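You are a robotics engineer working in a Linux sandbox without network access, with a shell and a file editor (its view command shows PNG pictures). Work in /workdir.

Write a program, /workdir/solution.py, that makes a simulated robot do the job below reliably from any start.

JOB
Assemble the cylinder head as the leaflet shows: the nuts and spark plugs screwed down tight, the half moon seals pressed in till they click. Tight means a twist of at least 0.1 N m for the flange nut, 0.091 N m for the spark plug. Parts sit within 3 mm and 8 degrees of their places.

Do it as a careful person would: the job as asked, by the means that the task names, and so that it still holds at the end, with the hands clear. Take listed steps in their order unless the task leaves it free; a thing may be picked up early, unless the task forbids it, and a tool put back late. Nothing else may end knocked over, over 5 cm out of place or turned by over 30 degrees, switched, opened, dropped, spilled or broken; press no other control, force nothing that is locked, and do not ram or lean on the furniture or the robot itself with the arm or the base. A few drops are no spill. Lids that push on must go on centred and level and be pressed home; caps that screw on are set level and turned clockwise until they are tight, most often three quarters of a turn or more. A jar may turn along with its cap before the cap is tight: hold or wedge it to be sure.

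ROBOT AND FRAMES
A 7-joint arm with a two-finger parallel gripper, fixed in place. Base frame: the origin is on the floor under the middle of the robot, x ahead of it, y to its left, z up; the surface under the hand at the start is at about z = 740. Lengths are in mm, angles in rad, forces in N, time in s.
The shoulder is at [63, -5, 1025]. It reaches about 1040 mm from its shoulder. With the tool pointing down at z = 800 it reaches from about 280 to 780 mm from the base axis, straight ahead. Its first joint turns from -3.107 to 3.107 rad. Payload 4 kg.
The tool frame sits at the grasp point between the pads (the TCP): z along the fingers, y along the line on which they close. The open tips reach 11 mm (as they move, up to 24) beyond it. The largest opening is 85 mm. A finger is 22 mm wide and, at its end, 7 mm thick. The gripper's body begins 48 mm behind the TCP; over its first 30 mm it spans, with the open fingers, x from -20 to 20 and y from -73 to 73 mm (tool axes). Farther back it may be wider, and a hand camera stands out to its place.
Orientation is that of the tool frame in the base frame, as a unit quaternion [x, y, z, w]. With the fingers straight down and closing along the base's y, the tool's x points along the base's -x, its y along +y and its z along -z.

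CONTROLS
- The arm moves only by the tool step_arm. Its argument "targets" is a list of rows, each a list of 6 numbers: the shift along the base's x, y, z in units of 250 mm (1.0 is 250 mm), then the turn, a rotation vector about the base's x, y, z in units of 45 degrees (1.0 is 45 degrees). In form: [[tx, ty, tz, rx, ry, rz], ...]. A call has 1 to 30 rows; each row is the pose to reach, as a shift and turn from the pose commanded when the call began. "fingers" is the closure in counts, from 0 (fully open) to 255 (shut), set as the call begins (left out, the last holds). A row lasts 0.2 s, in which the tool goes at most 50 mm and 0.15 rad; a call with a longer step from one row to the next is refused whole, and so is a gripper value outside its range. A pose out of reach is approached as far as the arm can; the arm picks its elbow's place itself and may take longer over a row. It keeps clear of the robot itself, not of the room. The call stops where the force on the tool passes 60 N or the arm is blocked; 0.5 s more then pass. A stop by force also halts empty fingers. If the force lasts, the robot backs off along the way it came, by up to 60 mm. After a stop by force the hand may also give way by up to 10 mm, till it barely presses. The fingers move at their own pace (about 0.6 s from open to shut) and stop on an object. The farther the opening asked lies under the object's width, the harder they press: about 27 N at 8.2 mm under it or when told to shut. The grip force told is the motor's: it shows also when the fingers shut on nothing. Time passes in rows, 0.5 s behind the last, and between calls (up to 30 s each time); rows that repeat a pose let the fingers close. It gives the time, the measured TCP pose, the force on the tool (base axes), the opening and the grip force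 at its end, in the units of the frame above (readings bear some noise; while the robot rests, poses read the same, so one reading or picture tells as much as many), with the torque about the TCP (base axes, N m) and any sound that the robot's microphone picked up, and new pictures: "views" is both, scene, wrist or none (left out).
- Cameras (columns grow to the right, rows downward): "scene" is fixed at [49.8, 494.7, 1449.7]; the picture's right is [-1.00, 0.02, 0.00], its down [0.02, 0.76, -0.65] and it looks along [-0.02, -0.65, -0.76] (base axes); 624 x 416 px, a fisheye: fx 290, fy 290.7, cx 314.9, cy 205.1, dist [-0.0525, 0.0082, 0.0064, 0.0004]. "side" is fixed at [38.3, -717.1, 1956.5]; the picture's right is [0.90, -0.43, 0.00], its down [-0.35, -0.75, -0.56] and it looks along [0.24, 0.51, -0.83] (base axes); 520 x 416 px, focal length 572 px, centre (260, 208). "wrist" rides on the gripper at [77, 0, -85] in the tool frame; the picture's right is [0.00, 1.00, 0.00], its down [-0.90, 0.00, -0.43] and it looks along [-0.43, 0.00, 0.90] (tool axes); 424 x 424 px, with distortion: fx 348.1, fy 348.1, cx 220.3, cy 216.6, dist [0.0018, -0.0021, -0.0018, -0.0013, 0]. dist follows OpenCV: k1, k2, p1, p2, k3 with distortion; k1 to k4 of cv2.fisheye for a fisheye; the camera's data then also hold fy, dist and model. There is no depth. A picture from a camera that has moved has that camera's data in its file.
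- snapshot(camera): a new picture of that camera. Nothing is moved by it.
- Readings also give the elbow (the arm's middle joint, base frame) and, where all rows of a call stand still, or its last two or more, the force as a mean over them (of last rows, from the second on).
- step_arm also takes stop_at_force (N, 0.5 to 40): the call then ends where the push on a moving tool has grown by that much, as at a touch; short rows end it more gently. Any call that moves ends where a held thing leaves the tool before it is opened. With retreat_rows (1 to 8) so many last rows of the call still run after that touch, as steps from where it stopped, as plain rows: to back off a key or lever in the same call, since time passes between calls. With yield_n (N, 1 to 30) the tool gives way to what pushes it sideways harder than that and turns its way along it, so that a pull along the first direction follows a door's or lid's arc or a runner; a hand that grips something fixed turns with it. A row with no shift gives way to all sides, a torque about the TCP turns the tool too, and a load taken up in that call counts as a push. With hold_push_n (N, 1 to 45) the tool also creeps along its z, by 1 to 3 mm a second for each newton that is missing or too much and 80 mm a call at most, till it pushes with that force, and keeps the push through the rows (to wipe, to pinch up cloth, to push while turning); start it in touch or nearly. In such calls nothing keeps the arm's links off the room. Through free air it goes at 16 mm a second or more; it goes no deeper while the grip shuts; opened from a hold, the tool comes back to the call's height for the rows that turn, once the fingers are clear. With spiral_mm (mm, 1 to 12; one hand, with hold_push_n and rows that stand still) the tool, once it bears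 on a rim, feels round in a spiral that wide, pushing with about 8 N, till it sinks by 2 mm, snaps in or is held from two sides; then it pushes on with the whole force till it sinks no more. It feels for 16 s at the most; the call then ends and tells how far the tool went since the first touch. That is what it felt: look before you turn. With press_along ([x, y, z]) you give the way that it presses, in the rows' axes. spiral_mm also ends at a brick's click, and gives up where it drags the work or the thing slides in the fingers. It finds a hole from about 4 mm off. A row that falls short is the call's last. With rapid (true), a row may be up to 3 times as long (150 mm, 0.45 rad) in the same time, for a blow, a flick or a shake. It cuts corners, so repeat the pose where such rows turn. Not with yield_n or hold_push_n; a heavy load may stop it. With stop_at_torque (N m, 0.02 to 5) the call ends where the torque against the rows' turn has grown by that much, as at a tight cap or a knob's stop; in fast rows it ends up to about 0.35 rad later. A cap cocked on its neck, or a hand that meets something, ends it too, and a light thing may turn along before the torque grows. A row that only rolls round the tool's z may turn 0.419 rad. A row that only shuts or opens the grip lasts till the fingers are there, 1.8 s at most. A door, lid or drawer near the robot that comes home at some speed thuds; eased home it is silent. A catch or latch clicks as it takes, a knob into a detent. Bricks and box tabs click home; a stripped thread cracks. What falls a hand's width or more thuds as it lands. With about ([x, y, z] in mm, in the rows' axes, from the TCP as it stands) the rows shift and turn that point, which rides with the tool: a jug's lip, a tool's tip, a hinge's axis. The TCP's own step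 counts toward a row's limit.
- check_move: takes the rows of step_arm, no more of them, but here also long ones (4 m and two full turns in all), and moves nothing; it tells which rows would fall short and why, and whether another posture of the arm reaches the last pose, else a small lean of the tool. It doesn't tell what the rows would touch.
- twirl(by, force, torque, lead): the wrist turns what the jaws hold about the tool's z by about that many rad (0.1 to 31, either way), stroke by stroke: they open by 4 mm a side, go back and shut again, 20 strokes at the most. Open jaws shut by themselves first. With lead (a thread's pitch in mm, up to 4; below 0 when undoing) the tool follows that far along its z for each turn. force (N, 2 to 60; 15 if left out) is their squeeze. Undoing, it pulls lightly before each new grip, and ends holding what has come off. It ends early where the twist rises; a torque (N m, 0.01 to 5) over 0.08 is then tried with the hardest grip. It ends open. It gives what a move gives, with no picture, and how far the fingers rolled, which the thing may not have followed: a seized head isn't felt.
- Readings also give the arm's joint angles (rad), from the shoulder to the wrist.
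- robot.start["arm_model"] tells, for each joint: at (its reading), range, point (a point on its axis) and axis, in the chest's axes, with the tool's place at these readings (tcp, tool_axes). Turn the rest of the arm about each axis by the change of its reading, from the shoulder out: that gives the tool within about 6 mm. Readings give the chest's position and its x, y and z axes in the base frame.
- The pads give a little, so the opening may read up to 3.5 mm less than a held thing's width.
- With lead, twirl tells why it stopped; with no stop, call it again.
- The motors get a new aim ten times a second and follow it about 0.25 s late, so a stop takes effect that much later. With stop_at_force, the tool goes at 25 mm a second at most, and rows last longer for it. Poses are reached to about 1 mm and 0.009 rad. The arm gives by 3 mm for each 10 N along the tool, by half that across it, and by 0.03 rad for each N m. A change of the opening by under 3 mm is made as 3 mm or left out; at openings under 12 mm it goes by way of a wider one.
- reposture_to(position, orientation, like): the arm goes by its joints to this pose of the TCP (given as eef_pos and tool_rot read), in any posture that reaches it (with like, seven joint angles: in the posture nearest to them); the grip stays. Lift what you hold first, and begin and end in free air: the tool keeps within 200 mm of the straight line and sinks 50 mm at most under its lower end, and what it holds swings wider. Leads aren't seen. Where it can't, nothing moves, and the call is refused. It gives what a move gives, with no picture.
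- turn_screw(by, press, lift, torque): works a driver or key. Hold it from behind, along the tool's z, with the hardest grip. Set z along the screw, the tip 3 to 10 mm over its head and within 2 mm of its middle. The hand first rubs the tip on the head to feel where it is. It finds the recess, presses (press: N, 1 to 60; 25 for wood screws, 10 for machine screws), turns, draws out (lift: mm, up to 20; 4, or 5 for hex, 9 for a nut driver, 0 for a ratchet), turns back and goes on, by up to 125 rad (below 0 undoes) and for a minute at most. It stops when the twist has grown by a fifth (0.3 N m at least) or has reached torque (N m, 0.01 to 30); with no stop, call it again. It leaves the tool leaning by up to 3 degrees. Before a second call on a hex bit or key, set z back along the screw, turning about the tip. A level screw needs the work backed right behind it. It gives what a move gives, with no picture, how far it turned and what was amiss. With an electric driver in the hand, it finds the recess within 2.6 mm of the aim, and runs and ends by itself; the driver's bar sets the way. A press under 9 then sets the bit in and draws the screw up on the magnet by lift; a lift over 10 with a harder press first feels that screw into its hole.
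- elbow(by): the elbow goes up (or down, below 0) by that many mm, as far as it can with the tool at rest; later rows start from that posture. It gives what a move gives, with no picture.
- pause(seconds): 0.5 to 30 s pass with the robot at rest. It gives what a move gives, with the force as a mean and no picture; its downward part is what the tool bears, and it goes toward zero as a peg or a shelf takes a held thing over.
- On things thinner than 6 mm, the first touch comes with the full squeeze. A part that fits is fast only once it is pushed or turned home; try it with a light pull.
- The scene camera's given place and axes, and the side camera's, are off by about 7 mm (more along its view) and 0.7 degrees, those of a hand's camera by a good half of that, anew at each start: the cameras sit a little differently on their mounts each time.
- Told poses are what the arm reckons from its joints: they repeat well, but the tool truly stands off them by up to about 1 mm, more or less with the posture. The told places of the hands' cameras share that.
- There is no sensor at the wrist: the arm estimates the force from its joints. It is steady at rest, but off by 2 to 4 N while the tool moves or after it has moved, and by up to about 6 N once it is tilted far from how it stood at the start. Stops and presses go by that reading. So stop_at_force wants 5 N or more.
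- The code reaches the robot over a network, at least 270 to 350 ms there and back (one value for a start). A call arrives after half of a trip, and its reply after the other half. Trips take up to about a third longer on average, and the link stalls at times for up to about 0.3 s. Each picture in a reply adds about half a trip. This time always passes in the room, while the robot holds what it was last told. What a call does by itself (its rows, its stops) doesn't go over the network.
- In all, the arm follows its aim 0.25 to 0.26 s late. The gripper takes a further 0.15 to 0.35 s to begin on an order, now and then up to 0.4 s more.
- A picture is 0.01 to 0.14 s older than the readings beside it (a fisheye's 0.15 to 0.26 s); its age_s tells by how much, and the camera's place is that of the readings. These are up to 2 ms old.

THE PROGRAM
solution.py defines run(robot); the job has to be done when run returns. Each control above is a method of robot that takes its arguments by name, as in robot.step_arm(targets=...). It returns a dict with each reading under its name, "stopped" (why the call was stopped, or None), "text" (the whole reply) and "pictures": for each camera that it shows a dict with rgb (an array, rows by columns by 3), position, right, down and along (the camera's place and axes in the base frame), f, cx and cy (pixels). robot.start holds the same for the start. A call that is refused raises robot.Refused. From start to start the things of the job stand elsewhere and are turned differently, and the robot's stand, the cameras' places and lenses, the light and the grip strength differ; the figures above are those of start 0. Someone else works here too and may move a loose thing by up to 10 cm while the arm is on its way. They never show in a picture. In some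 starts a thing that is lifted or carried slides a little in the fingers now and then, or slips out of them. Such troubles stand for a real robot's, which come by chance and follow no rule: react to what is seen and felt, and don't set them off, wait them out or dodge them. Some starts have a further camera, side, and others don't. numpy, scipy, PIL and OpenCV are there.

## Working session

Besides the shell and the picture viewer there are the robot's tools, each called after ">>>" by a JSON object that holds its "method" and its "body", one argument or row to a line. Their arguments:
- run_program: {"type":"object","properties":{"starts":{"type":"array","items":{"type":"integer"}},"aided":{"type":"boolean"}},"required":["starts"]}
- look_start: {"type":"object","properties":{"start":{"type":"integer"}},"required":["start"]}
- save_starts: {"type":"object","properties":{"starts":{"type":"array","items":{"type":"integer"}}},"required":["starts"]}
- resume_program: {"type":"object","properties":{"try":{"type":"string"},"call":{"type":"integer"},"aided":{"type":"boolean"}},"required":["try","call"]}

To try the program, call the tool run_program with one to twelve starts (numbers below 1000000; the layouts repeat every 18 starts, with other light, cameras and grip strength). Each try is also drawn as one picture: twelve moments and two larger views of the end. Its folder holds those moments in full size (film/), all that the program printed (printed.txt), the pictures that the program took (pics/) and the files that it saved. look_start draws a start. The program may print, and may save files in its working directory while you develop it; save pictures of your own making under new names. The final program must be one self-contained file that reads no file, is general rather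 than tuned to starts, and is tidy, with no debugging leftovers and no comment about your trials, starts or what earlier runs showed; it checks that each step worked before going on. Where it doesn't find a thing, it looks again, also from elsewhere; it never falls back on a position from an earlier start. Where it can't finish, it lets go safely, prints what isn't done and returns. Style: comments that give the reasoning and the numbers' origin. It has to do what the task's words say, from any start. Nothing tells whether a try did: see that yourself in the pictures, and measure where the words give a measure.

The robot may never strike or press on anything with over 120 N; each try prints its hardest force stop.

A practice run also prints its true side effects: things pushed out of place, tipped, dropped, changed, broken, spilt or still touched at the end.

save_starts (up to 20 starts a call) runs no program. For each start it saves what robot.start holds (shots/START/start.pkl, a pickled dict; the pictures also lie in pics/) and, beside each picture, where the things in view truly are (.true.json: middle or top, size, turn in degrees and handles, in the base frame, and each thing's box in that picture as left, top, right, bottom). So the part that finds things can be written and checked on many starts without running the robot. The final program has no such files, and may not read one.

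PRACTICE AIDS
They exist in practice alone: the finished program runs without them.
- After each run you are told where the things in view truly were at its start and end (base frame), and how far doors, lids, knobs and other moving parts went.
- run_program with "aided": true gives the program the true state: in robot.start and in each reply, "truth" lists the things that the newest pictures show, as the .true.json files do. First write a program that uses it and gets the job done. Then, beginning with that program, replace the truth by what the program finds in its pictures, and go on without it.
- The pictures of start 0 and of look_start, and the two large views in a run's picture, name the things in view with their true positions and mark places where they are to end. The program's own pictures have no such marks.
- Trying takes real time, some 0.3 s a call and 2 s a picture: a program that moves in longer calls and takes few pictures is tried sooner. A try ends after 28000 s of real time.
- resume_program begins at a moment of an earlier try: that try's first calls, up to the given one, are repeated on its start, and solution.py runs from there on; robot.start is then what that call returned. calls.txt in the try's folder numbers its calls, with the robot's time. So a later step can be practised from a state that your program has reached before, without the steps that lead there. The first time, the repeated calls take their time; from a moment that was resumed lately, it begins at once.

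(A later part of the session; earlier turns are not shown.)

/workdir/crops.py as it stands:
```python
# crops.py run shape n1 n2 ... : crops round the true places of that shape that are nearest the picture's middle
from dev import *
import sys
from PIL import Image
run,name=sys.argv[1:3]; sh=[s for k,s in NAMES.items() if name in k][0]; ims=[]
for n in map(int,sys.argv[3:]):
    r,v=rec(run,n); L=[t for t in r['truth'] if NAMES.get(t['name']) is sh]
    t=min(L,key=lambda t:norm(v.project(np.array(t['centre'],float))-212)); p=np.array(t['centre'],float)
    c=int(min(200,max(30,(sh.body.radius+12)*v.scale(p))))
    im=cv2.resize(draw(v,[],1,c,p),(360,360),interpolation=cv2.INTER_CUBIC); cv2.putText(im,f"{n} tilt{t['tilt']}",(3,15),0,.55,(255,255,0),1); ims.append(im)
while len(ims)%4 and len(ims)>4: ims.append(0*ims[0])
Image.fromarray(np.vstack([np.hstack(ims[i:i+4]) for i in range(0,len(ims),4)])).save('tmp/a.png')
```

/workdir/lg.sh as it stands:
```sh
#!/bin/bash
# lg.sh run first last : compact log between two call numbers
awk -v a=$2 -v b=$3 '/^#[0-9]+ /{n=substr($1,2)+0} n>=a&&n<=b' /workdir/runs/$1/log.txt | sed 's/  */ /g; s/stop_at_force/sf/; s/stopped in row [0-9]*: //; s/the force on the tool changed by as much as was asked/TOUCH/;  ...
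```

View /workdir/tmp/a.png

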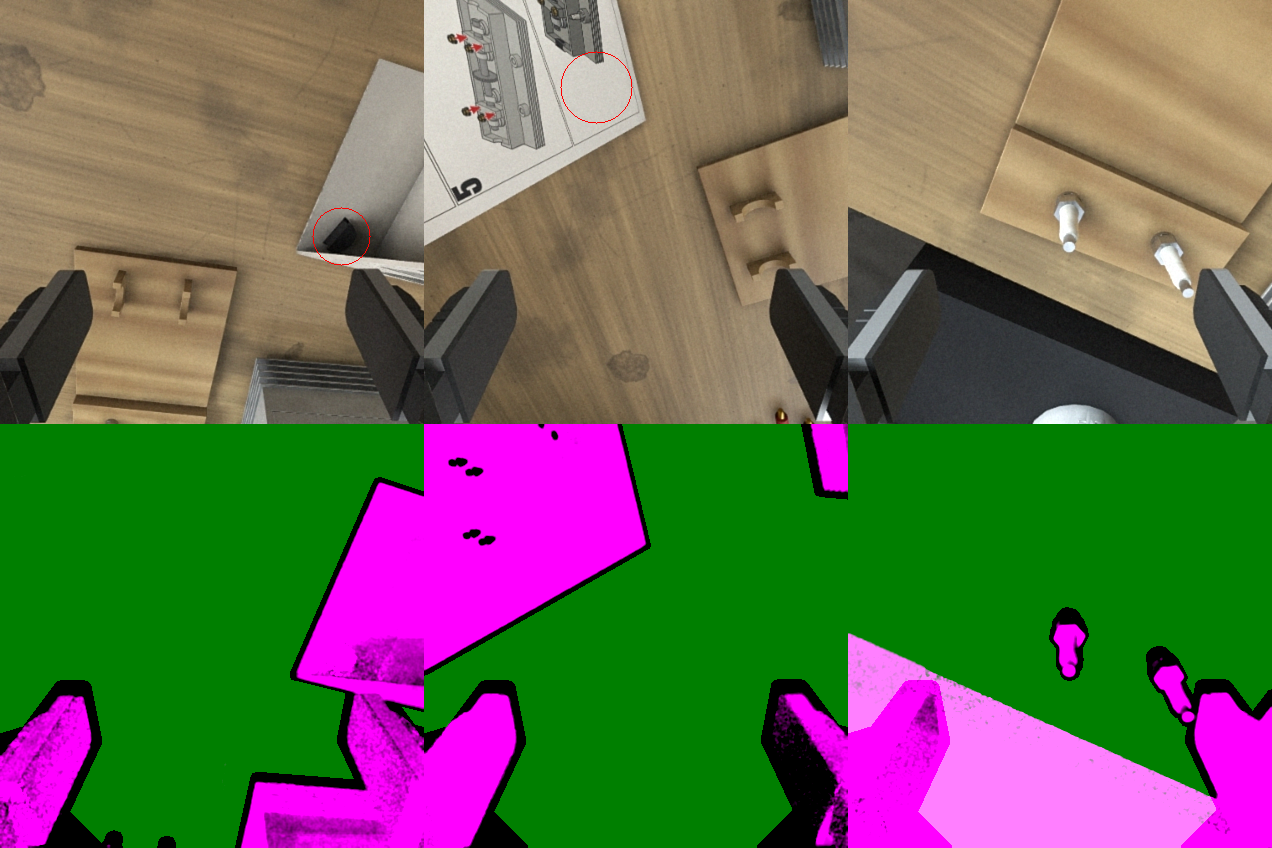

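```bash
cd /workdir && ./lg.sh 018_start5 1146 1210 210 | grep -v "^#.*look_from\|^#.*go<look\|fit fit_head\|review: was"; echo; ./lg.sh 018_start10 16 30 200 | grep -v "^#.*look_from\|^#.*go<look"
```

```text
#1146 4305s _carry_drop<set_in<_install_on 7 [-234.3 -119.8 182.1] F [0.7 -1.8 -2.6] w 10.4 
#1147 4307s _carry_drop<set_in<_install_on 3 {'fingers': 164} [-152.1 -102. 183.8] F [-0.2 -1.1 -2.2] w 30.0 heard: thud
!! Trying again: DROPPED spark plug from [300. 101. 925.].
#1148 4308s recover<_install_on 3 [-152. -101.9 213.6] F [0.1 -1.6 -2.6] w 30.0 
 scan: spark plug [197. 131.3 746.6 97.2 1.6 -123.6] m0.31 TRUE d=[-9. 6.7 -1.6] yaw -119.0 tilt 90
 seek: True
 now spark plug [289.9 174.4 783.5 -0. -0.1 -0.4] m0.62 TRUE d=[0.1 0.6 -1.5] yaw -90.0 tilt 0
 direct: (array([0. , 0. , 22.5, 180. , 0. , 30.]), 20.6)
#1153 4330s go<reach_for<pick 2 {'fingers': 193} [-223.3 -121.2 87.7] F [-0.3 -1.7 -1.7] w 20.4 PIC
 fit reach_for spark plug n1 d=[-0.2 0.3 0. -0. 0.3 -0.9] m0.63 seen134
#1154 4333s reach_for<pick 9 {'sf': 8} [-224.5 -120.6 41.6] F [-0.6 -1.6 -1.1] w 20.4 
#1155 4334s jaws<pick 1 {'fingers': 255} [-224.4 -120.8 41.1] F [0.1 -1.7 -2.] w 10.4 PIC
 in_hand: [-0.1 -0.1 0.4 -0.2 -0.4 -0.1] m0.55 TRUE d=[0.5 -0. -0.5] yaw -90.0 tilt 0
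#1156 4336s pick<_install_on 3 [-224.3 -121.2 71.8] F [-0.3 -1.5 -2.] w 10.4 
#1157 4340s go<carry_to<_carry_drop 14 [-59.9 -85.2 176.2] F [0.3 -0.2 -1.4] w 10.4 PIC
 in_hand: [-0. -0.2 0.3 -0.2 -0.6 -0.1] m0.51 TRUE d=[0.8 0.3 -0.6] yaw -118.0 tilt 0
#1158 4342s set_in<_install_on 6 [-59.6 -85.5 104.1] F [0.5 -2.4 -1.5] w 10.4 
#1159 4345s set_in<_install_on 7 {'sf': 6} [-59.6 -85.6 89.9] F [-0.6 -1.3 -1.] w 10.4 TOUCH
#1160 4408s screw_down<fasten<_install_on twirl {'by': 31.0, 'lead': 1.25, 'torque': 0.1365} [-60.3 -85.7 87.5] F [-0.2 -1.3 -1.] w 16.0 mean force: [-1.26, 0.73, -1.11] fingers rolled: 16.93 strokes: 6
#1161 4459s screw_down<fasten<_install_on twirl {'by': 31.0, 'lead': 1.25, 'torque': 0.1365} [-59.3 -85.8 85.2] F [-1.5 -1.2 -1.1] w 16.0 mean force: [-1.14, 1.68, -0.85] fingers rolled: 7.854 strokes: 5 stoppe
#1162 4460s screw_down<fasten<_install_on 3 [-59.4 -85.4 130.2] F [0.3 -1.6 -2.3] w 16.0 
 measure_head: [381.8 -62.8 740.1 0. -0. -97.3] TRUE d=[-0.5 -0.2 0.4] yaw -97.0 tilt 0
 examine: spark plug [0.2 -0. 0.1 0.1 0. 12.9] 0 TRUE d=[-0.2 -0.6 0.2] yaw -113.0 tilt 0
 now spark plug [190. 136.6 745.5 90.1 -14.5 60.9] m0.63 TRUE d=[0. 0.4 -0.5] yaw -119.0 tilt 90
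 direct: None
 restaging: (array([7. , -0. , 15.3, -90. , 38.5, 0.]), np.float64(79.0), np.float64(2.838891744262466), array([9.19, -0.24, 21.71]))
#1167 4478s go<reach_for<pick 3 {'fingers': 19} [-185.5 -210.3 50.5] F [-0.9 -1.6 -1.4] w 79.2 PIC
 fit reach_for spark plug n1 d=[-0. -0.2 0.6 0.2 -0.2 -0.] m0.50 seen154
#1168 4481s reach_for<pick 9 {'sf': 8} [-168.3 -217.4 10.5] F [-0.3 -1.5 -1.5] w 79.2 
#1169 4483s jaws<pick 1 {'fingers': 85} [-167.4 -217.9 7.8] F [-0.8 -1.4 -0.9] w 69.2 PIC
 in_hand: [0.8 0.2 0.2 -0.6 1.5 0.7] m0.37 TRUE d=[2. 3.4 -0.5] yaw -123.0 tilt 87
#1170 4484s pick<_install_on 3 [-167.2 -218.1 37.5] F [-1.6 -0.8 -3.4] w 69.2 
 putting_down: [593.3 168.6 761.9 180. -16. 17.5]
#1171 4491s go<put_down 27 [-258.3 184.6 30.5] F [-0.4 0.1 -1.9] w 69.2 
#1172 4494s put_down<_install_on 9 {'sf': 7} [-258.4 184.7 5.3] F [0.5 -0.2 -1.] w 69.2 TOUCH
#1173 4495s jaws<release<put_down 1 {'fingers': 19} [-258. 184.1 8.2] F [0.1 0.1 -1.4] w 78.7
#1174 4497s release<put_down 3 [-252.7 172.9 51.2] F [0.1 -1.8 -1.5] w 78.7 
 now spark plug [610.1 172.7 747.7 93. -0.2 13.9] m0.64 TRUE d=[-0.1 1.3 0.3] yaw -164.0 tilt 93
 direct: (array([14., 0., 23., -95., 0., 90.]), np.float64(20.6))
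#1177 4517s go<reach_for<pick 27 {'fingers': 193} [-244.2 200.8 236.3] F [-0.8 -2.2 -1.3] w 20.4 
#1178 4520s go<reach_for<pick 11 {'fingers': 193} [-243.4 204.1 48.8] F [0.2 -2.4 -0.7] w 20.4 PIC
 fit reach_for spark plug n1 d=[-0.4 -0.2 0.7 0.5 0. -0.1] m0.50 seen126
#1179 4523s reach_for<pick 9 {'sf': 8} [-249.6 201.2 4.] F [-0.5 -2.4 -0.9] w 20.4 
#1180 4524s jaws<pick 1 {'fingers': 255} [-250.5 201.7 4.3] F [1.1 -1. -1.3] w 10.4 PIC
 in_hand: [0. -0.1 -0.6 0.7 0.5 0.1] m0.47 TRUE d=[-0.4 1.1 0.2] yaw -164.0 tilt 93
#1181 4526s pick<_install_on 3 [-249.6 201.8 34.7] F [0.2 -1.6 -2.7] w 8.4 
#1182 4527s _carry_drop<set_in<_install_on 1 [-250.1 201.2 40.9] F [0.2 -2.1 -1.7] w 0.0 the held thing left the tool
!! Trying again: the spark plug slipped out of the jaws.
#1183 4529s recover<_install_on 2 [-245.5 202.9 70.6] F [0.1 -2.3 -3.2] w 0.0 
 scan: spark plug [610.9 153. 746.4 95.5 -0.3 24.6] m0.69 TRUE d=[0.1 2. 0.6] yaw -153.0 tilt 95
 seek: True
 now spark plug [610.9 153.8 747.5 94.8 -0.1 24.4] m0.65 TRUE d=[0.1 1.2 -0.5] yaw -153.0 tilt 95
 direct: None
 restaging: (array([3. , 0. , 19.7, -85.2, 0. , 90.]), np.float64(20.6), np.float64(0.9675605675806946), array([8.84, 0.28, 32.37]))
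#1189 4559s go<reach_for<pick 26 {'fingers': 193} [-237.9 200.3 234.9] F [0.2 -1.1 -1.4] w 19.9 
#1190 4562s go<reach_for<pick 13 {'fingers': 193} [-241.2 201.7 48.1] F [-1.2 -1.2 -2.1] w 19.9 PIC
 fit reach_for spark plug n1 d=[-0.3 -0.1 0.9 0.6 0.1 -0.1] m0.62 seen123
#1191 4565s reach_for<pick 9 {'sf': 8} [-241.9 201.1 1.8] F [-0.9 -1.4 -0.8] w 19.9 
#1192 4567s jaws<pick 1 {'fingers': 255} [-241.9 201.3 2.3] F [-1.1 -1.7 -0.5] w 18.5 PIC
 in_hand: [-0.2 -0.1 -0.4 0.1 0.4 -0.] m0.61 TRUE d=[-0.1 1.1 0.5] yaw -153.0 tilt 94
#1193 4568s pick<_install_on 3 [-241.3 202. 33.] F [-0.4 -1.3 -2.5] w 18.5 
 putting_down: [507.7 -47. 771.7 -180. 16. -95.6]
#1194 4575s go<put_down 27 [-72. 128.3 152.5] F [-0.5 -1.6 -2.4] w 18.5 
#1195 4578s go<put_down 12 [-38.8 122.7 32.8] F [-0. -1.4 -2.3] w 18.5 
#1196 4581s put_down<_install_on 9 {'sf': 7} [-38.6 123.3 7.4] F [-0.1 -1.5 -1.7] w 18.5 TOUCH
#1197 4583s jaws<release<put_down 1 {'fingers': 193} [-38.7 123.1 7.5] F [-0. -1.3 -1.3] w 20.7
#1198 4584s release<put_down 3 [-26.2 123.3 51.3] F [0.8 -0.9 -1.7] w 20.7 
 now spark plug [508.5 -42.5 747.6 94.2 1. 175.] m0.70 TRUE d=[0.5 -0.5 0.4] yaw -4.0 tilt 93
 direct: (array([2.8, 0. , 23.6, -101.8, 0. , 90.]), np.float64(20.6))
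#1201 4601s go<reach_for<pick 14 {'fingers': 193} [-50.3 121. 49.4] F [-0.7 -1.2 -2.5] w 20.7 PIC
 fit reach_for spark plug n1 d=[-0.5 -0. 0.4 0.1 -0.4 0.2] m0.59 seen128
#1202 4604s reach_for<pick 9 {'sf': 8} [-39. 123.1 6.1] F [-1. -3. -1.9] w 20.7 
#1203 4605s jaws<pick 1 {'fingers': 255} [-40.6 123.6 10.5] F [-2.7 -4.5 8.3] w 8.7 PIC
 in_hand: [-0.9 -0.1 -0. -0.4 0.7 -0.1] m0.48 TRUE d=[-0.2 -0.5 -0.6] yaw -3.0 tilt 94
#1204 4607s pick<_install_on 3 [-38.9 123. 36.1] F [-0.8 -0.8 -3.] w 8.7 
#1205 4612s go<carry_to<_carry_drop 30 [-59.1 -164.1 174.3] F [1.6 -1.6 -1.4] w 0.0 PIC heard: thud the held thing left the tool
!! Trying again: the spark plug slipped out of the jaws.
#1206 4613s recover<_install_on 3 [-37.8 -159.9 194.9] F [1. -1.5 -0.9] w 0.0 
 seek: False

 scan: half moon seal [-4.3 652.1 743.6 -20.3 77.4 -165.4] m0.46 TRUE d=[366.3 -53.1 14.4] yaw -10.0 tilt 0 bearing cap [765. -325.5 765.1 10.4 -10.4 -45.1] m0.43 TRUE d=[-221. 350.5 -16.1] yaw 115.0 
 survey: [1.2 1.6 3.9 0.1 0.1 -0.2] 
 cylinder head [482.2 245.8 740. -0. -0. -48.8] m1.00 TRUE d=[-18.2 -15.8 63.] yaw -49.0 tilt 0 
 leaflet [653.4 373.6 739.9 -0. -0. -42.8] m0.69 
 camshaft's board [696.5 81.2 740. 0. 0. 44.9] m0.65 
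 plugs' board [305.6 471.7 739.9 -0. 0. -51.1] m0.76 
 camshaft [696.4 81.2 780.9 0. 0. 44.9] m0.62 TRUE d=[-0.4 -0.2 0.1] yaw 45.0 tilt 0 
 half moon seal [-4.3 652.1 743.6 -20.3 77.4 -165.4] m0.46 TRUE d=[366.3 -53.1 14.4] yaw -10.0 tilt 0 
 bearing cap [765. -325.5 765.1 10.4 -10.4 -45.1] m0.43 TRUE d=[-221. 350.5 -16.1] yaw 115.0 tilt 0 
 bearing cap [544. 24.3 749.2 0. 1.4 115.5] m0.57 TRUE d=[-0. 0.7 -0.2] yaw 115.0 tilt 0 
 bearing cap [885.1 129.9 748.1 19.4 85.9 65.2] m0.56 TRUE d=[-0.1 0.1 0.9] yaw 45.0 tilt 90 
 tappet [351.2 463.8 760. 1.1 0.7 -14.8] m0.59 TRUE d=[-0.2 -0.8 1.] yaw -51.0 tilt 0 
 tappet [300.2 422.6 759.6 1. 0.7 0.1] m0.60 TRUE d=[-0.2 -0.6 1.4] yaw -51.0 tilt 0 
 tappet [306.9 517.3 759.8 -0.8 0.3 14.7] m0.61 TRUE d=[0.1 0.7 1.2] yaw -51.0 tilt 0 
 tappet [257. 476.4 761.3 -0.1 0.7 -9.8] m0.59 TRUE d=[-1. 0.6 -0.3] yaw -51.0 tilt 0 
 half moon seal [179.6 849.1 748.2 178.8 -21.6 44.3] m0.47 TRUE d=[182.4 -250.1 9.8] yaw -10.0 tilt 0 
 half moon seal [388. 547.8 759.7 18.2 0.7 70.6] m0.60 TRUE d=[2. -0.8 -1.7] yaw -107.0 tilt 0 
 flange nut [680.3 -24.4 755.2 -0.4 0.8 -5.1] m0.67 TRUE d=[-0.3 0.4 -1.2] yaw 84.0 tilt 0 
 half moon seal [361.5 601.2 750.2 15.2 3.3 -12.2] m0.61 TRUE d=[0.5 -2.2 7.8] yaw -10.0 tilt 0 
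 spark plug [242.7 374.9 782.8 0.6 0.1 33.5] m0.50 TRUE d=[-0.7 0.1 -0.8] yaw -51.0 tilt 0 
 spark plug [198.7 429.5 783. 0.2 -0.6 -17.9] m0.49 TRUE d=[-0.7 0.5 -1.] yaw -51.0 tilt 0 
 flange nut [728.5 -149.3 746.7 0.3 1.2 50.8] m0.63 TRUE d=[0.5 0.3 -1.7] yaw 23.0 tilt 0 
 flange nut [750.3 6.4 754.2 179.2 0.1 32.8] m0.76 TRUE d=[-0.3 -0.4 -0.2] yaw 105.0 tilt 0 
 flange nut [652.2 -137. 744.1 1.8 -2. 60.6] m0.57 TRUE d=[-0.2 -1. 0.9] yaw -30.0 tilt 0 
 flange nut [195.4 830.1 747.7 111.3 -0.8 -48.2] m0.48 TRUE d=[484.6 -854.1 6.3] yaw 84.0 tilt 0 
 scan: half moon seal [372.4 598.7 749. -1.1 1.4 171.] m0.78 TRUE d=[-10.4 0.3 9.] yaw -10.0 tilt 0
 review: was tappet [306.9 517.3 759.8 -0.8 0.3 14.7] m0.61 TRUE d=[0.1 0.7 1.2] yaw -51.0 tilt 0 
 now tappet [307.2 517. 761. 0. -0. 12.1] m0.62 TRUE d=[-0.2 1. -0.] yaw -51.0 tilt 0
 direct: (array([0. , -0. , 26.9, 180. , 0. , 45.]), 38)
#19 101s go<reach_for<pick 14 {'fingers': 141} [-319.8 47.2 70.8] F [-1.6 1.5 -0.9] w 38.4 PIC
 fit reach_for tappet n1 d=[-0.4 0.2 -0.3 0.1 -0.3 1.5] m0.59 seen88
#20 104s reach_for<pick 9 {'sf': 8} [-318.7 46.2 24.7] F [0.8 0.5 0.5] w 38.4 
#21 105s jaws<pick 1 {'fingers': 207} [-318.9 46.3 23.7] F [0.7 0.5 0.6] w 16.5 PIC
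#22 107s jaws<pick 1 {'fingers': 141} [-318.9 46.3 25.2] F [0.8 0.6 0.5] w 38.4
!! Trying again: the jaws did not shut on the tappet as they should.
#23 108s recover<_install_on 2 [-319.3 46. 54.7] F [0.3 0.8 -0.2] w 38.4 
 scan: tappet [365.7 496.6 760.5 -0.1 -0.1 2.] m0.58 TRUE d=[-0.7 0.4 0.5] yaw -67.0 tilt 0 bearing cap [107.5 377.6 751.4 168.4 84.5 -148.] m0.34 TRUE d=[436.5 -352.6 -2.4] yaw 115.0 tilt 0 bearing c
 review: was tappet [256.5 476.2 760.8 -0.1 -0.3 0.7] m0.66 TRUE d=[-0.5 0.8 0.2] yaw -51.0 tilt 0 
 now tappet [256.3 476.3 761. -0. -0. -31.4] m0.59 TRUE d=[-0.3 0.7 -0.] yaw -51.0 tilt 0
 direct: (array([0. , 0. , 26.9, 180. , 0. , 105.]), 38)
#26 125s go<reach_for<pick 19 {'fingers': 141} [-321.7 -18.7 69.6] F [-0.1 0.1 -0.3] w 37.5 PIC
 fit reach_for tappet n1 d=[-0. -0. -0.2 0. -0.3 -2.2] m0.58 seen87
#27 128s reach_for<pick 10 {'sf': 8} [-322.7 -18.2 25.] F [-0.6 -0.8 0.5] w 37.5 
#28 129s jaws<pick 1 {'fingers': 207} [-322.7 -18.1 24.2] F [-0.7 -0.8 0.8] w 27.6 PIC
 in_hand: [0. 0.1 -0.1 -0.1 0.3 0.] m0.68 TRUE d=[0. 0.7 -0.] yaw -51.0 tilt 0
#29 131s pick<_install_on 3 [-322.3 -18.4 54.5] F [0.1 0.3 -0.7] w 27.6 
#30 135s go<carry_to<_carry_drop 16 [-103.9 0.1 159.1] F [-0.2 1.6 -0.4] w 27.6 PIC
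 in_hand: [-0.2 0.1 0.4 0. -0.1 0.] m0.64 TRUE d=[-0.1 0.3 0.] yaw 6.0 tilt 1
 fit fit_head cylinder head n1 d=[0.1 -0.3 0.1 -0. -0. 0.] m0.63 seen250
```

```bash
cd /workdir && ./lg.sh 018_start10 500 520 170 | grep -v "^#.*look_from\|^#.*go<look\|fit fit_head\|review: was"; echo; ./lg.sh 018_start2 361 392 170 | grep -v "^#.*look_from\|^#.*go<look\|fit fit_head\|review: was"; ./py crops.py 018_start5 plug 1175 1176 1179 1180 1199 1200 1203 1192 2>&1 | tail -1
```

```text
#500 2752s _carry_drop<set_in<_install_on 4 [-325.6 -93.3 180.9] F [-0.8 0.8 -0.6] w 10.5 
#501 2754s _carry_drop<set_in<_install_on 3 {'fingers': 164} [-265.2 -90.9 182.3] F [-0.3 1. -0.7] w 30.0 heard: thud
!! Trying again: DROPPED spark plug from [239. 385. 924.].
#502 2755s recover<_install_on 3 [-265.7 -91.8 212.2] F [0.8 1.3 0.6] w 30.0 
 scan: spark plug [198.1 428.9 782.5 0.1 0.1 41.] m0.40 TRUE d=[-0.1 0.1 -0.5] yaw -50.0 tilt 0 bearing cap [149.2 335.8 750.4 7.2 73.5 -127.5] m0.37 TRUE d=[283.8 -33.8 
 seek: True
 scan: tappet [153.4 327. 754.8 82.3 -0.4 -44.9] m0.36 TRUE d=[261.6 -4. 58.2] yaw 7.0 tilt 0 half moon seal [113.2 372.4 749. -1.7 7.8 44.9] m0.37 TRUE d=[269.8 -13.4 81
 now spark plug [198.3 429. 783.5 -0. 0. 41.2] m0.53 TRUE d=[-0.3 0. -1.5] yaw -50.0 tilt 0
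 direct: (array([0. , 0. , 22.5, 180. , 0. , 30.]), 20.6)
#507 2790s go<reach_for<pick 16 {'fingers': 193} [-325.4 -93.3 86.5] F [0.9 2.5 0.9] w 20.4 PIC
 fit reach_for spark plug n1 d=[0. 0.2 0. -0.1 0.2 -1.7] m0.52 seen135
#508 2793s reach_for<pick 10 {'sf': 8} [-325.2 -92.8 41.8] F [0.1 1.4 0.] w 20.4 
#509 2795s jaws<pick 1 {'fingers': 255} [-325.2 -92.9 41.8] F [-0.2 1.3 0.1] w 10.5 PIC
 in_hand: [-0.1 0.1 0.3 0.2 -0.9 0.1] m0.45 TRUE d=[-0.3 -0.1 -0.5] yaw -50.0 tilt 0
#510 2796s pick<_install_on 3 [-325.1 -92.9 71.6] F [1.2 1.4 0.3] w 10.5 
#511 2802s go<carry_to<_carry_drop 21 [60. -85.4 178.] F [-0.5 1.8 1.4] w 10.5 PIC
 in_hand: [-0.1 0.2 -0.4 0.2 -1.7 0.3] m0.52 TRUE d=[0.5 -0.1 -1.8] yaw -110.0 tilt 0
#512 2804s set_in<_install_on 6 [60.1 -86.3 105.6] F [-0. 1.3 -0.2] w 10.5 
#513 2806s set_in<_install_on 7 {'sf': 6} [60. -85.6 91.2] F [0.3 1.4 1.4] w 10.5 TOUCH
#514 2869s screw_down<fasten<_install_on twirl {'by': 31.0, 'lead': 1.25, 'torque': 0.1365} [59.1 -85.9 88.5] F [-0.3 1.2 -0.3] w 15.9 mean force: [0.73, 0.78, -0.12] fin
#515 2921s screw_down<fasten<_install_on twirl {'by': 30.69839699615479, 'lead': 1.25, 'torque': 0.1365} [59.9 -85.7 87.2] F [-0.8 0.3 2.4] w 17.1 mean force: [-0.26, 0.8
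#516 2923s screw_down<fasten<_install_on 4 [60.1 -86. 132.5] F [-1. 0.5 0.2] w 17.1 
 measure_head: [482.5 245.5 739.9 0. -0. -48.9] TRUE d=[-0.8 0. 0.6] yaw -49.0 tilt 0
 examine: spark plug [-0. -0. 0. -0.1 0. 33.5] 0 TRUE d=[-0.3 0.3 0.3] yaw -105.0 tilt 0
!! The cylinder head is assembled.
#520 2938s withdraw 3 [74.1 -60. 309.4] F [0.6 0.9 1.1] w 85.2 
!! end

#361 1976s _carry_drop<set_in<_install_on 7 [-123.1 -206.8 182.2] F [-2. -0.6 -0.7] w 10.4 
#362 1979s _carry_drop<set_in<_install_on 3 {'fingers': 164} [-85.9 -135.5 182.1] F [-1.4 -0.5 -0.6] w 30.1 heard: thud
!! Trying again: DROPPED spark plug from [348. 422. 924.].
#363 1981s recover<_install_on 2 [-85.8 -135.3 211.9] F [-0.5 0.2 -2.7] w 30.1 
 scan: spark plug [312.2 434.8 774.3 -0. 0.3 26.4] m0.69 TRUE d=[0.8 0.2 -0.3] yaw -64.0 tilt 0
 seek: True
 now spark plug [312.6 434.9 774.5 0. 0.1 25.4] m0.68 TRUE d=[0.4 0.1 -0.5] yaw -64.0 tilt 0
 direct: (array([0. , -0. , 22.5, 180. , 0. , 30.]), 20.6)
#368 2002s go<reach_for<pick 13 {'fingers': 193} [-103.4 -169.5 77.1] F [-0.4 -0.1 0.2] w 20.3 PIC
 fit reach_for spark plug n1 d=[-0.4 -0.2 0.1 -0. 0.1 -0.9] m0.61 seen135
#369 2005s reach_for<pick 9 {'sf': 8} [-102.6 -168.8 32.4] F [-2.4 -0. 0.7] w 20.3 
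#370 2006s jaws<pick 1 {'fingers': 255} [-102.5 -168.7 32.6] F [-2.5 -0. 0.8] w 10.4 PIC
 in_hand: [-0. -0.1 -0.7 0.2 -0.8 0.] m0.66 TRUE d=[0.7 0.6 0.5] yaw -64.0 tilt 1
#371 2008s pick<_install_on 3 [-102.6 -168.8 63.5] F [-1.9 0.5 -2.1] w 10.4 
#372 2011s go<carry_to<_carry_drop 12 [-59.9 -86.2 176.5] F [-1.2 -0.7 0.5] w 10.4 PIC
 in_hand: [-0. -0.1 -0.8 0.1 -0.8 0.1] m0.64 TRUE d=[0.6 0.2 -0.4] yaw -83.0 tilt 0
#373 2014s set_in<_install_on 6 [-59.9 -86.1 106.2] F [-0.9 -0.6 -0.5] w 10.4 
#374 2016s set_in<_install_on 7 {'sf': 6} [-59.9 -85.8 89.8] F [-1.1 -0.8 1.2] w 10.4 TOUCH
#375 2078s screw_down<fasten<_install_on twirl {'by': 31.0, 'lead': 1.25, 'torque': 0.1365} [-59.9 -85.2 87.5] F [-0.8 0.6 -1.] w 16.0 mean force: [0.59, 0.9, -0.84] fing
#376 2130s screw_down<fasten<_install_on twirl {'by': 27.624549786974683, 'lead': 1.25, 'torque': 0.1365} [-59.7 -85.3 86.7] F [-1.8 -0.8 -0.3] w 17.3 mean force: [-0.93,
#377 2132s screw_down<fasten<_install_on 4 [-59.2 -85.2 131.7] F [-1.1 -0.1 -1.6] w 17.3 
 measure_head: [493.1 352.3 739.8 -0. -0. -83.2] TRUE d=[0.2 0.5 0.7] yaw -83.0 tilt 0
 examine: spark plug [-0.1 -0. 0.1 -0.1 -0. 34.3] 0 TRUE d=[0.3 0.3 0.4] yaw -78.0 tilt 0
 now spark plug [172.9 519.2 783.5 0. 0.1 40.6] m0.60 TRUE d=[0.1 0.8 -1.5] yaw -45.0 tilt 0
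 direct: (array([0. , -0. , 22.5, 180. , 0. , 30.]), 20.6)
#383 2158s go<reach_for<pick 15 {'fingers': 193} [-203.6 -298.4 86.6] F [-0.2 -0.4 1.5] w 20.0 PIC
 fit reach_for spark plug n1 d=[0.1 0. 0. -0.1 0.3 2.4] m0.57 seen135
#384 2161s reach_for<pick 9 {'sf': 8} [-203.6 -298.2 42.] F [-1.5 -0.4 1.5] w 20.0 
#385 2163s jaws<pick 1 {'fingers': 255} [-203.5 -298.3 41.9] F [-1.6 -0.7 1.7] w 10.4 PIC
 in_hand: [0. 0. 0.5 -0. -0.3 0.] m0.40 TRUE d=[0.1 0.8 -0.5] yaw -45.0 tilt 0
#386 2164s pick<_install_on 3 [-203.7 -298.1 72.5] F [-1.2 -0.5 -1.5] w 10.4 
#387 2166s _carry_drop<set_in<_install_on 1 [-203.4 -298.3 100.3] F [-1.9 -0.2 -2.8] w 10.4 
#388 2167s _carry_drop<set_in<_install_on 3 {'fingers': 164} [-204. -297.9 182.5] F [-1.5 0.4 -1.6] w 30.1 
!! Trying again: DROPPED spark plug from [173. 520. 923.].
#389 2168s recover<_install_on 3 [-203.6 -297.8 212.4] F [-1.3 0.3 -1.7] w 30.1 heard: crash
 seek: False
FileNotFoundError: [Errno 2] No such file or directory: '/workdir/runs/018_start5/v1179.pkl'
```

```bash
cd /workdir && n=$(grep -B1 "DROPPED tappet over" runs/018_start5/log.txt | head -1 | cut -d' ' -f1 | tr -d '#'); ./lg.sh 018_start5 $n $((n+75)) 170 | grep -v "^#.*look_from\|^#.*go<look\|fit fit_head" | head -40; n=$(grep -B1 "DROPPED camshaft" runs/018_start5/log.txt | head -1 | cut -d' ' -f1 | tr -d '#'); ./lg.sh 018_start5 $n $((n+25)) 170 | grep -v "^#.*look_from\|fit fit_head" | head -30
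```

```text
#109 377s _carry_drop<set_in<_install_on 3 {'fingers': 112} [104.2 0.8 165.5] F [-0. -2.1 0.5] w 47.3 
!! Trying again: DROPPED tappet over head from [369. -166. 901.].
#110 379s recover<_install_on 3 [104.4 0.4 195.6] F [-1.3 0. -1.1] w 47.3 
 seek: False
 seek: False
 mark_change: tappet [392.6 -175.7 820.2 0. 0. 0.] m0.39 TRUE d=[4.4 8.7 6.8] yaw 71.0 tilt 180
 puzzle_out: [392.62 -175.65 820.2] tappet [397.2 -166.9 827.7 1.6 -0.6 -16.3] m0.72 TRUE d=[-0.2 -0.1 -0.7] yaw 71.0 tilt 180
 review: was tappet [392.6 -175.7 820.2 0. 0. 0.] m0.39 TRUE d=[4.4 8.7 6.8] yaw 71.0 tilt 180 
 now tappet [396.9 -167.3 827.4 0. -0. -26.2] m0.69 TRUE d=[0.1 0.3 -0.4] yaw 71.0 tilt 180
 direct: None
 restaging: None
!! Trying again: a tappet lies where the hand can't get at it.
#119 441s recover<_install_on 2 [84. 41.8 185.9] F [-2.9 -1.1 -0.2] w 85.1 
 puzzle_out: [396.89 -167.27 827.42] tappet [396.9 -167. 827. 1.4 -0.4 -16.7] m0.74 TRUE d=[0.1 0. 0.] yaw 71.0 tilt 180
 review: was tappet [396.9 -167.3 827.4 0. -0. -26.2] m0.69 TRUE d=[0.1 0.3 -0.4] yaw 71.0 tilt 180 
 now tappet [396.7 -167.3 826.9 0. -0. -30.] m0.68 TRUE d=[0.3 0.3 0.1] yaw 71.0 tilt 180
 direct: None
 restaging: None
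!! Trying again: a tappet lies where the hand can't get at it.
#122 478s recover<_install_on 2 [108.9 34.1 197.6] F [-0.7 -0.8 -0.6] w 85.1 
 puzzle_out: [396.73 -167.34 826.88] tappet [397.1 -166.8 827.5 1.5 -0.4 -15.6] m0.72 TRUE d=[-0.1 -0.2 -0.5] yaw 71.0 tilt 180
 review: was tappet [396.7 -167.3 826.9 0. -0. -30.] m0.68 TRUE d=[0.3 0.3 0.1] yaw 71.0 tilt 180 
 now tappet [396.9 -167.2 827.4 0.1 -0. -27.5] m0.67 TRUE d=[0.1 0.2 -0.4] yaw 71.0 tilt 180
 direct: None
 restaging: None
!! Trying again: a tappet lies where the hand can't get at it.
#125 514s recover<_install_on 3 [74.1 44.4 192.7] F [-2.1 -1.3 -0.3] w 85.1 
 puzzle_out: [396.94 -167.16 827.41] tappet [397. -167. 827.5 1.5 -0.5 -15.5] m0.72 TRUE d=[0. 0. -0.5] yaw 71.0 tilt 180
 review: was tappet [396.9 -167.2 827.4 0.1 -0. -27.5] m0.67 TRUE d=[0.1 0.2 -0.4] yaw 71.0 tilt 180 
 now tappet [396.8 -167.3 827.4 0.1 0. -49.5] m0.69 TRUE d=[0.2 0.3 -0.4] yaw 71.0 tilt 180
 direct: None
 restaging: None
!! Trying again: a tappet lies where the hand can't get at it.
#128 551s recover<_install_on 2 [109.2 33.9 197.1] F [-1.5 -2.5 -0.4] w 85.1 
 review: was spark plug [290.4 244.5 783.7 -0. 0. 60.] m0.55 TRUE d=[-0.4 0.5 -1.7] yaw -90.0 tilt 0 
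 now spark plug [289.9 244.9 783.5 0. -0. 58.9] m0.65 TRUE d=[0.1 0.1 -1.5] yaw -90.0 tilt 0
 review: was spark plug [289.9 174.8 782.7 0. 0.2 59.9] m0.64 TRUE d=[0.1 0.2 -0.7] yaw -90.0 tilt 0 
 now spark plug [290. 174.5 783.5 -0. -0. -0.4] m0.62 TRUE d=[0. 0.5 -1.5] yaw -90.0 tilt 0
 review: was spark plug [290. 244.4 782.9 -0.1 -0.1 60.1] m0.64 TRUE d=[-0. 0.6 -0.9] yaw -90.0 tilt 0 
 now spark plug [289.8 244.7 783.5 0. -0. 59.3] m0.64 TRUE d=[0.2 0.3 -1.5] yaw -90.0 tilt 0
#190 791s _carry_drop<set_in<_install_on 3 {'fingers': 177} [18.2 3.7 189.4] F [-0.8 -1.2 0.2] w 26.0 
!! Trying again: DROPPED camshaft over head from [383. -82. 917.].
#191 793s recover<_install_on 2 [17.7 2.8 220.] F [-0.9 -0.6 -0.6] w 26.0 
#192 795s go<look<search_near 3 [32.7 76.3 225.4] F [-0.9 -1.3 -0.5] w 85.1 PIC
#193 799s go<look<search_near 13 [-97.5 23.5 206.3] F [-1.3 -0.2 -0.7] w 85.1 PIC
 puzzle_out: [220. -12. 781.] camshaft [227.6 -25.8 768.9 179.7 -40.3 179.9] m0.27 TRUE d=[151.4 -95.2 84.1] yaw 73.0 tilt 22
 puzzle_out: [220. -320. 781.] camshaft [258.3 -325.1 756.9 -32.7 -10.7 151.] m0.17 TRUE d=[120.7 204.1 96.1] yaw 73.0 tilt 22
 puzzle_out: [220. -84. 781.] camshaft [244.6 -116.2 756.5 160.4 -39.7 -177.6] m0.26 TRUE d=[134.4 -4.8 96.5] yaw 73.0 tilt 22
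 scan: tappet [308.7 -369.6 764.1 93.5 0.1 75.7] m0.45 TRUE d=[88.3 202.6 62.9] yaw 71.0 tilt 180
 seek: False
 puzzle_out: [548. -172. 781.] camshaft [571.8 -191.9 780.9 48.6 -41.5 -110.9] m0.44 TRUE d=[-192.8 70.9 72.1] yaw 73.0 tilt 22
 puzzle_out: [548. -76. 781.] camshaft [566. -58.4 799.3 -49.6 -35.9 113.4] m0.52 TRUE d=[-187. -62.6 53.7] yaw 73.0 tilt 22
 puzzle_out: [208. 52. 781.] camshaft [199.5 12.1 745.5 -170.9 -27.8 -179.6] m0.19 TRUE d=[179.5 -133.1 107.5] yaw 73.0 tilt 22
 scan: spark plug [354.2 -226.9 774.2 -2.4 -2.5 5.1] m0.28 TRUE d=[-64.2 401.9 7.8] yaw -90.0 tilt 0 bearing cap [266.8 276.6 747.9 -10.7 81. 168.7] m0.43 TRUE d=[227.2 -
 seek: True
#198 838s go<look<find 6 [17.6 158.4 230.2] F [-0.6 -0.9 1.2] w 85.1 PIC
#199 842s go<look<find 17 [-30. 234.8 230.9] F [-0.6 -0.1 -0.1] w 85.1 PIC
 puzzle_out: [566.04 -58.44 799.25] camshaft [608.5 -58. 772.8 29.9 -44.4 -75.4] m0.36 TRUE d=[-229.5 -63. 80.2] yaw 73.0 tilt 22
 review: was camshaft [566. -58.4 799.3 -49.6 -35.9 113.4] m0.52 TRUE d=[-187. -62.6 53.7] yaw 73.0 tilt 22 
 now None
#200 848s go<look<search_near 3 [-13.9 254.1 226.2] F [-1.5 -1.8 0.] w 85.1 PIC
#201 853s go<look<search_near 17 [-97.9 158.5 227.] F [-1.1 -0.1 1.] w 85.1 PIC
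 puzzle_out: [780. -180. 781.] camshaft [742.4 -180. 758.4 -0. -0. 93.7] m0.00 TRUE d=[-363.4 59. 94.6] yaw 73.0 tilt 22
 seek: False
 puzzle_out: [212. 60. 781.] camshaft [229.1 46.5 805.5 23.7 -44.4 -52.6] m0.20 TRUE d=[149.9 -167.5 47.5] yaw 73.0 tilt 22
 puzzle_out: [212. -12. 781.] camshaft [189.8 -44.2 773.9 -2.9 -40.1 77.2] m0.39 TRUE d=[189.2 -76.8 79.1] yaw 73.0 tilt 22
 puzzle_out: [200. -676. 781.] camshaft [208.3 -706.7 760.6 164.3 -15.4 -179.8] m0.23 TRUE d=[170.7 585.7 92.4] yaw 73.0 tilt 22
 seek: True
#213 909s go<look<find 13 [-73.7 -154.9 191.3] F [-1.9 -0.8 -0.3] w 85.1 PIC
#214 913s go<look<find 13 [29.1 -145.9 205.6] F [-1.1 -1.6 1.8] w 85.1 PIC
```

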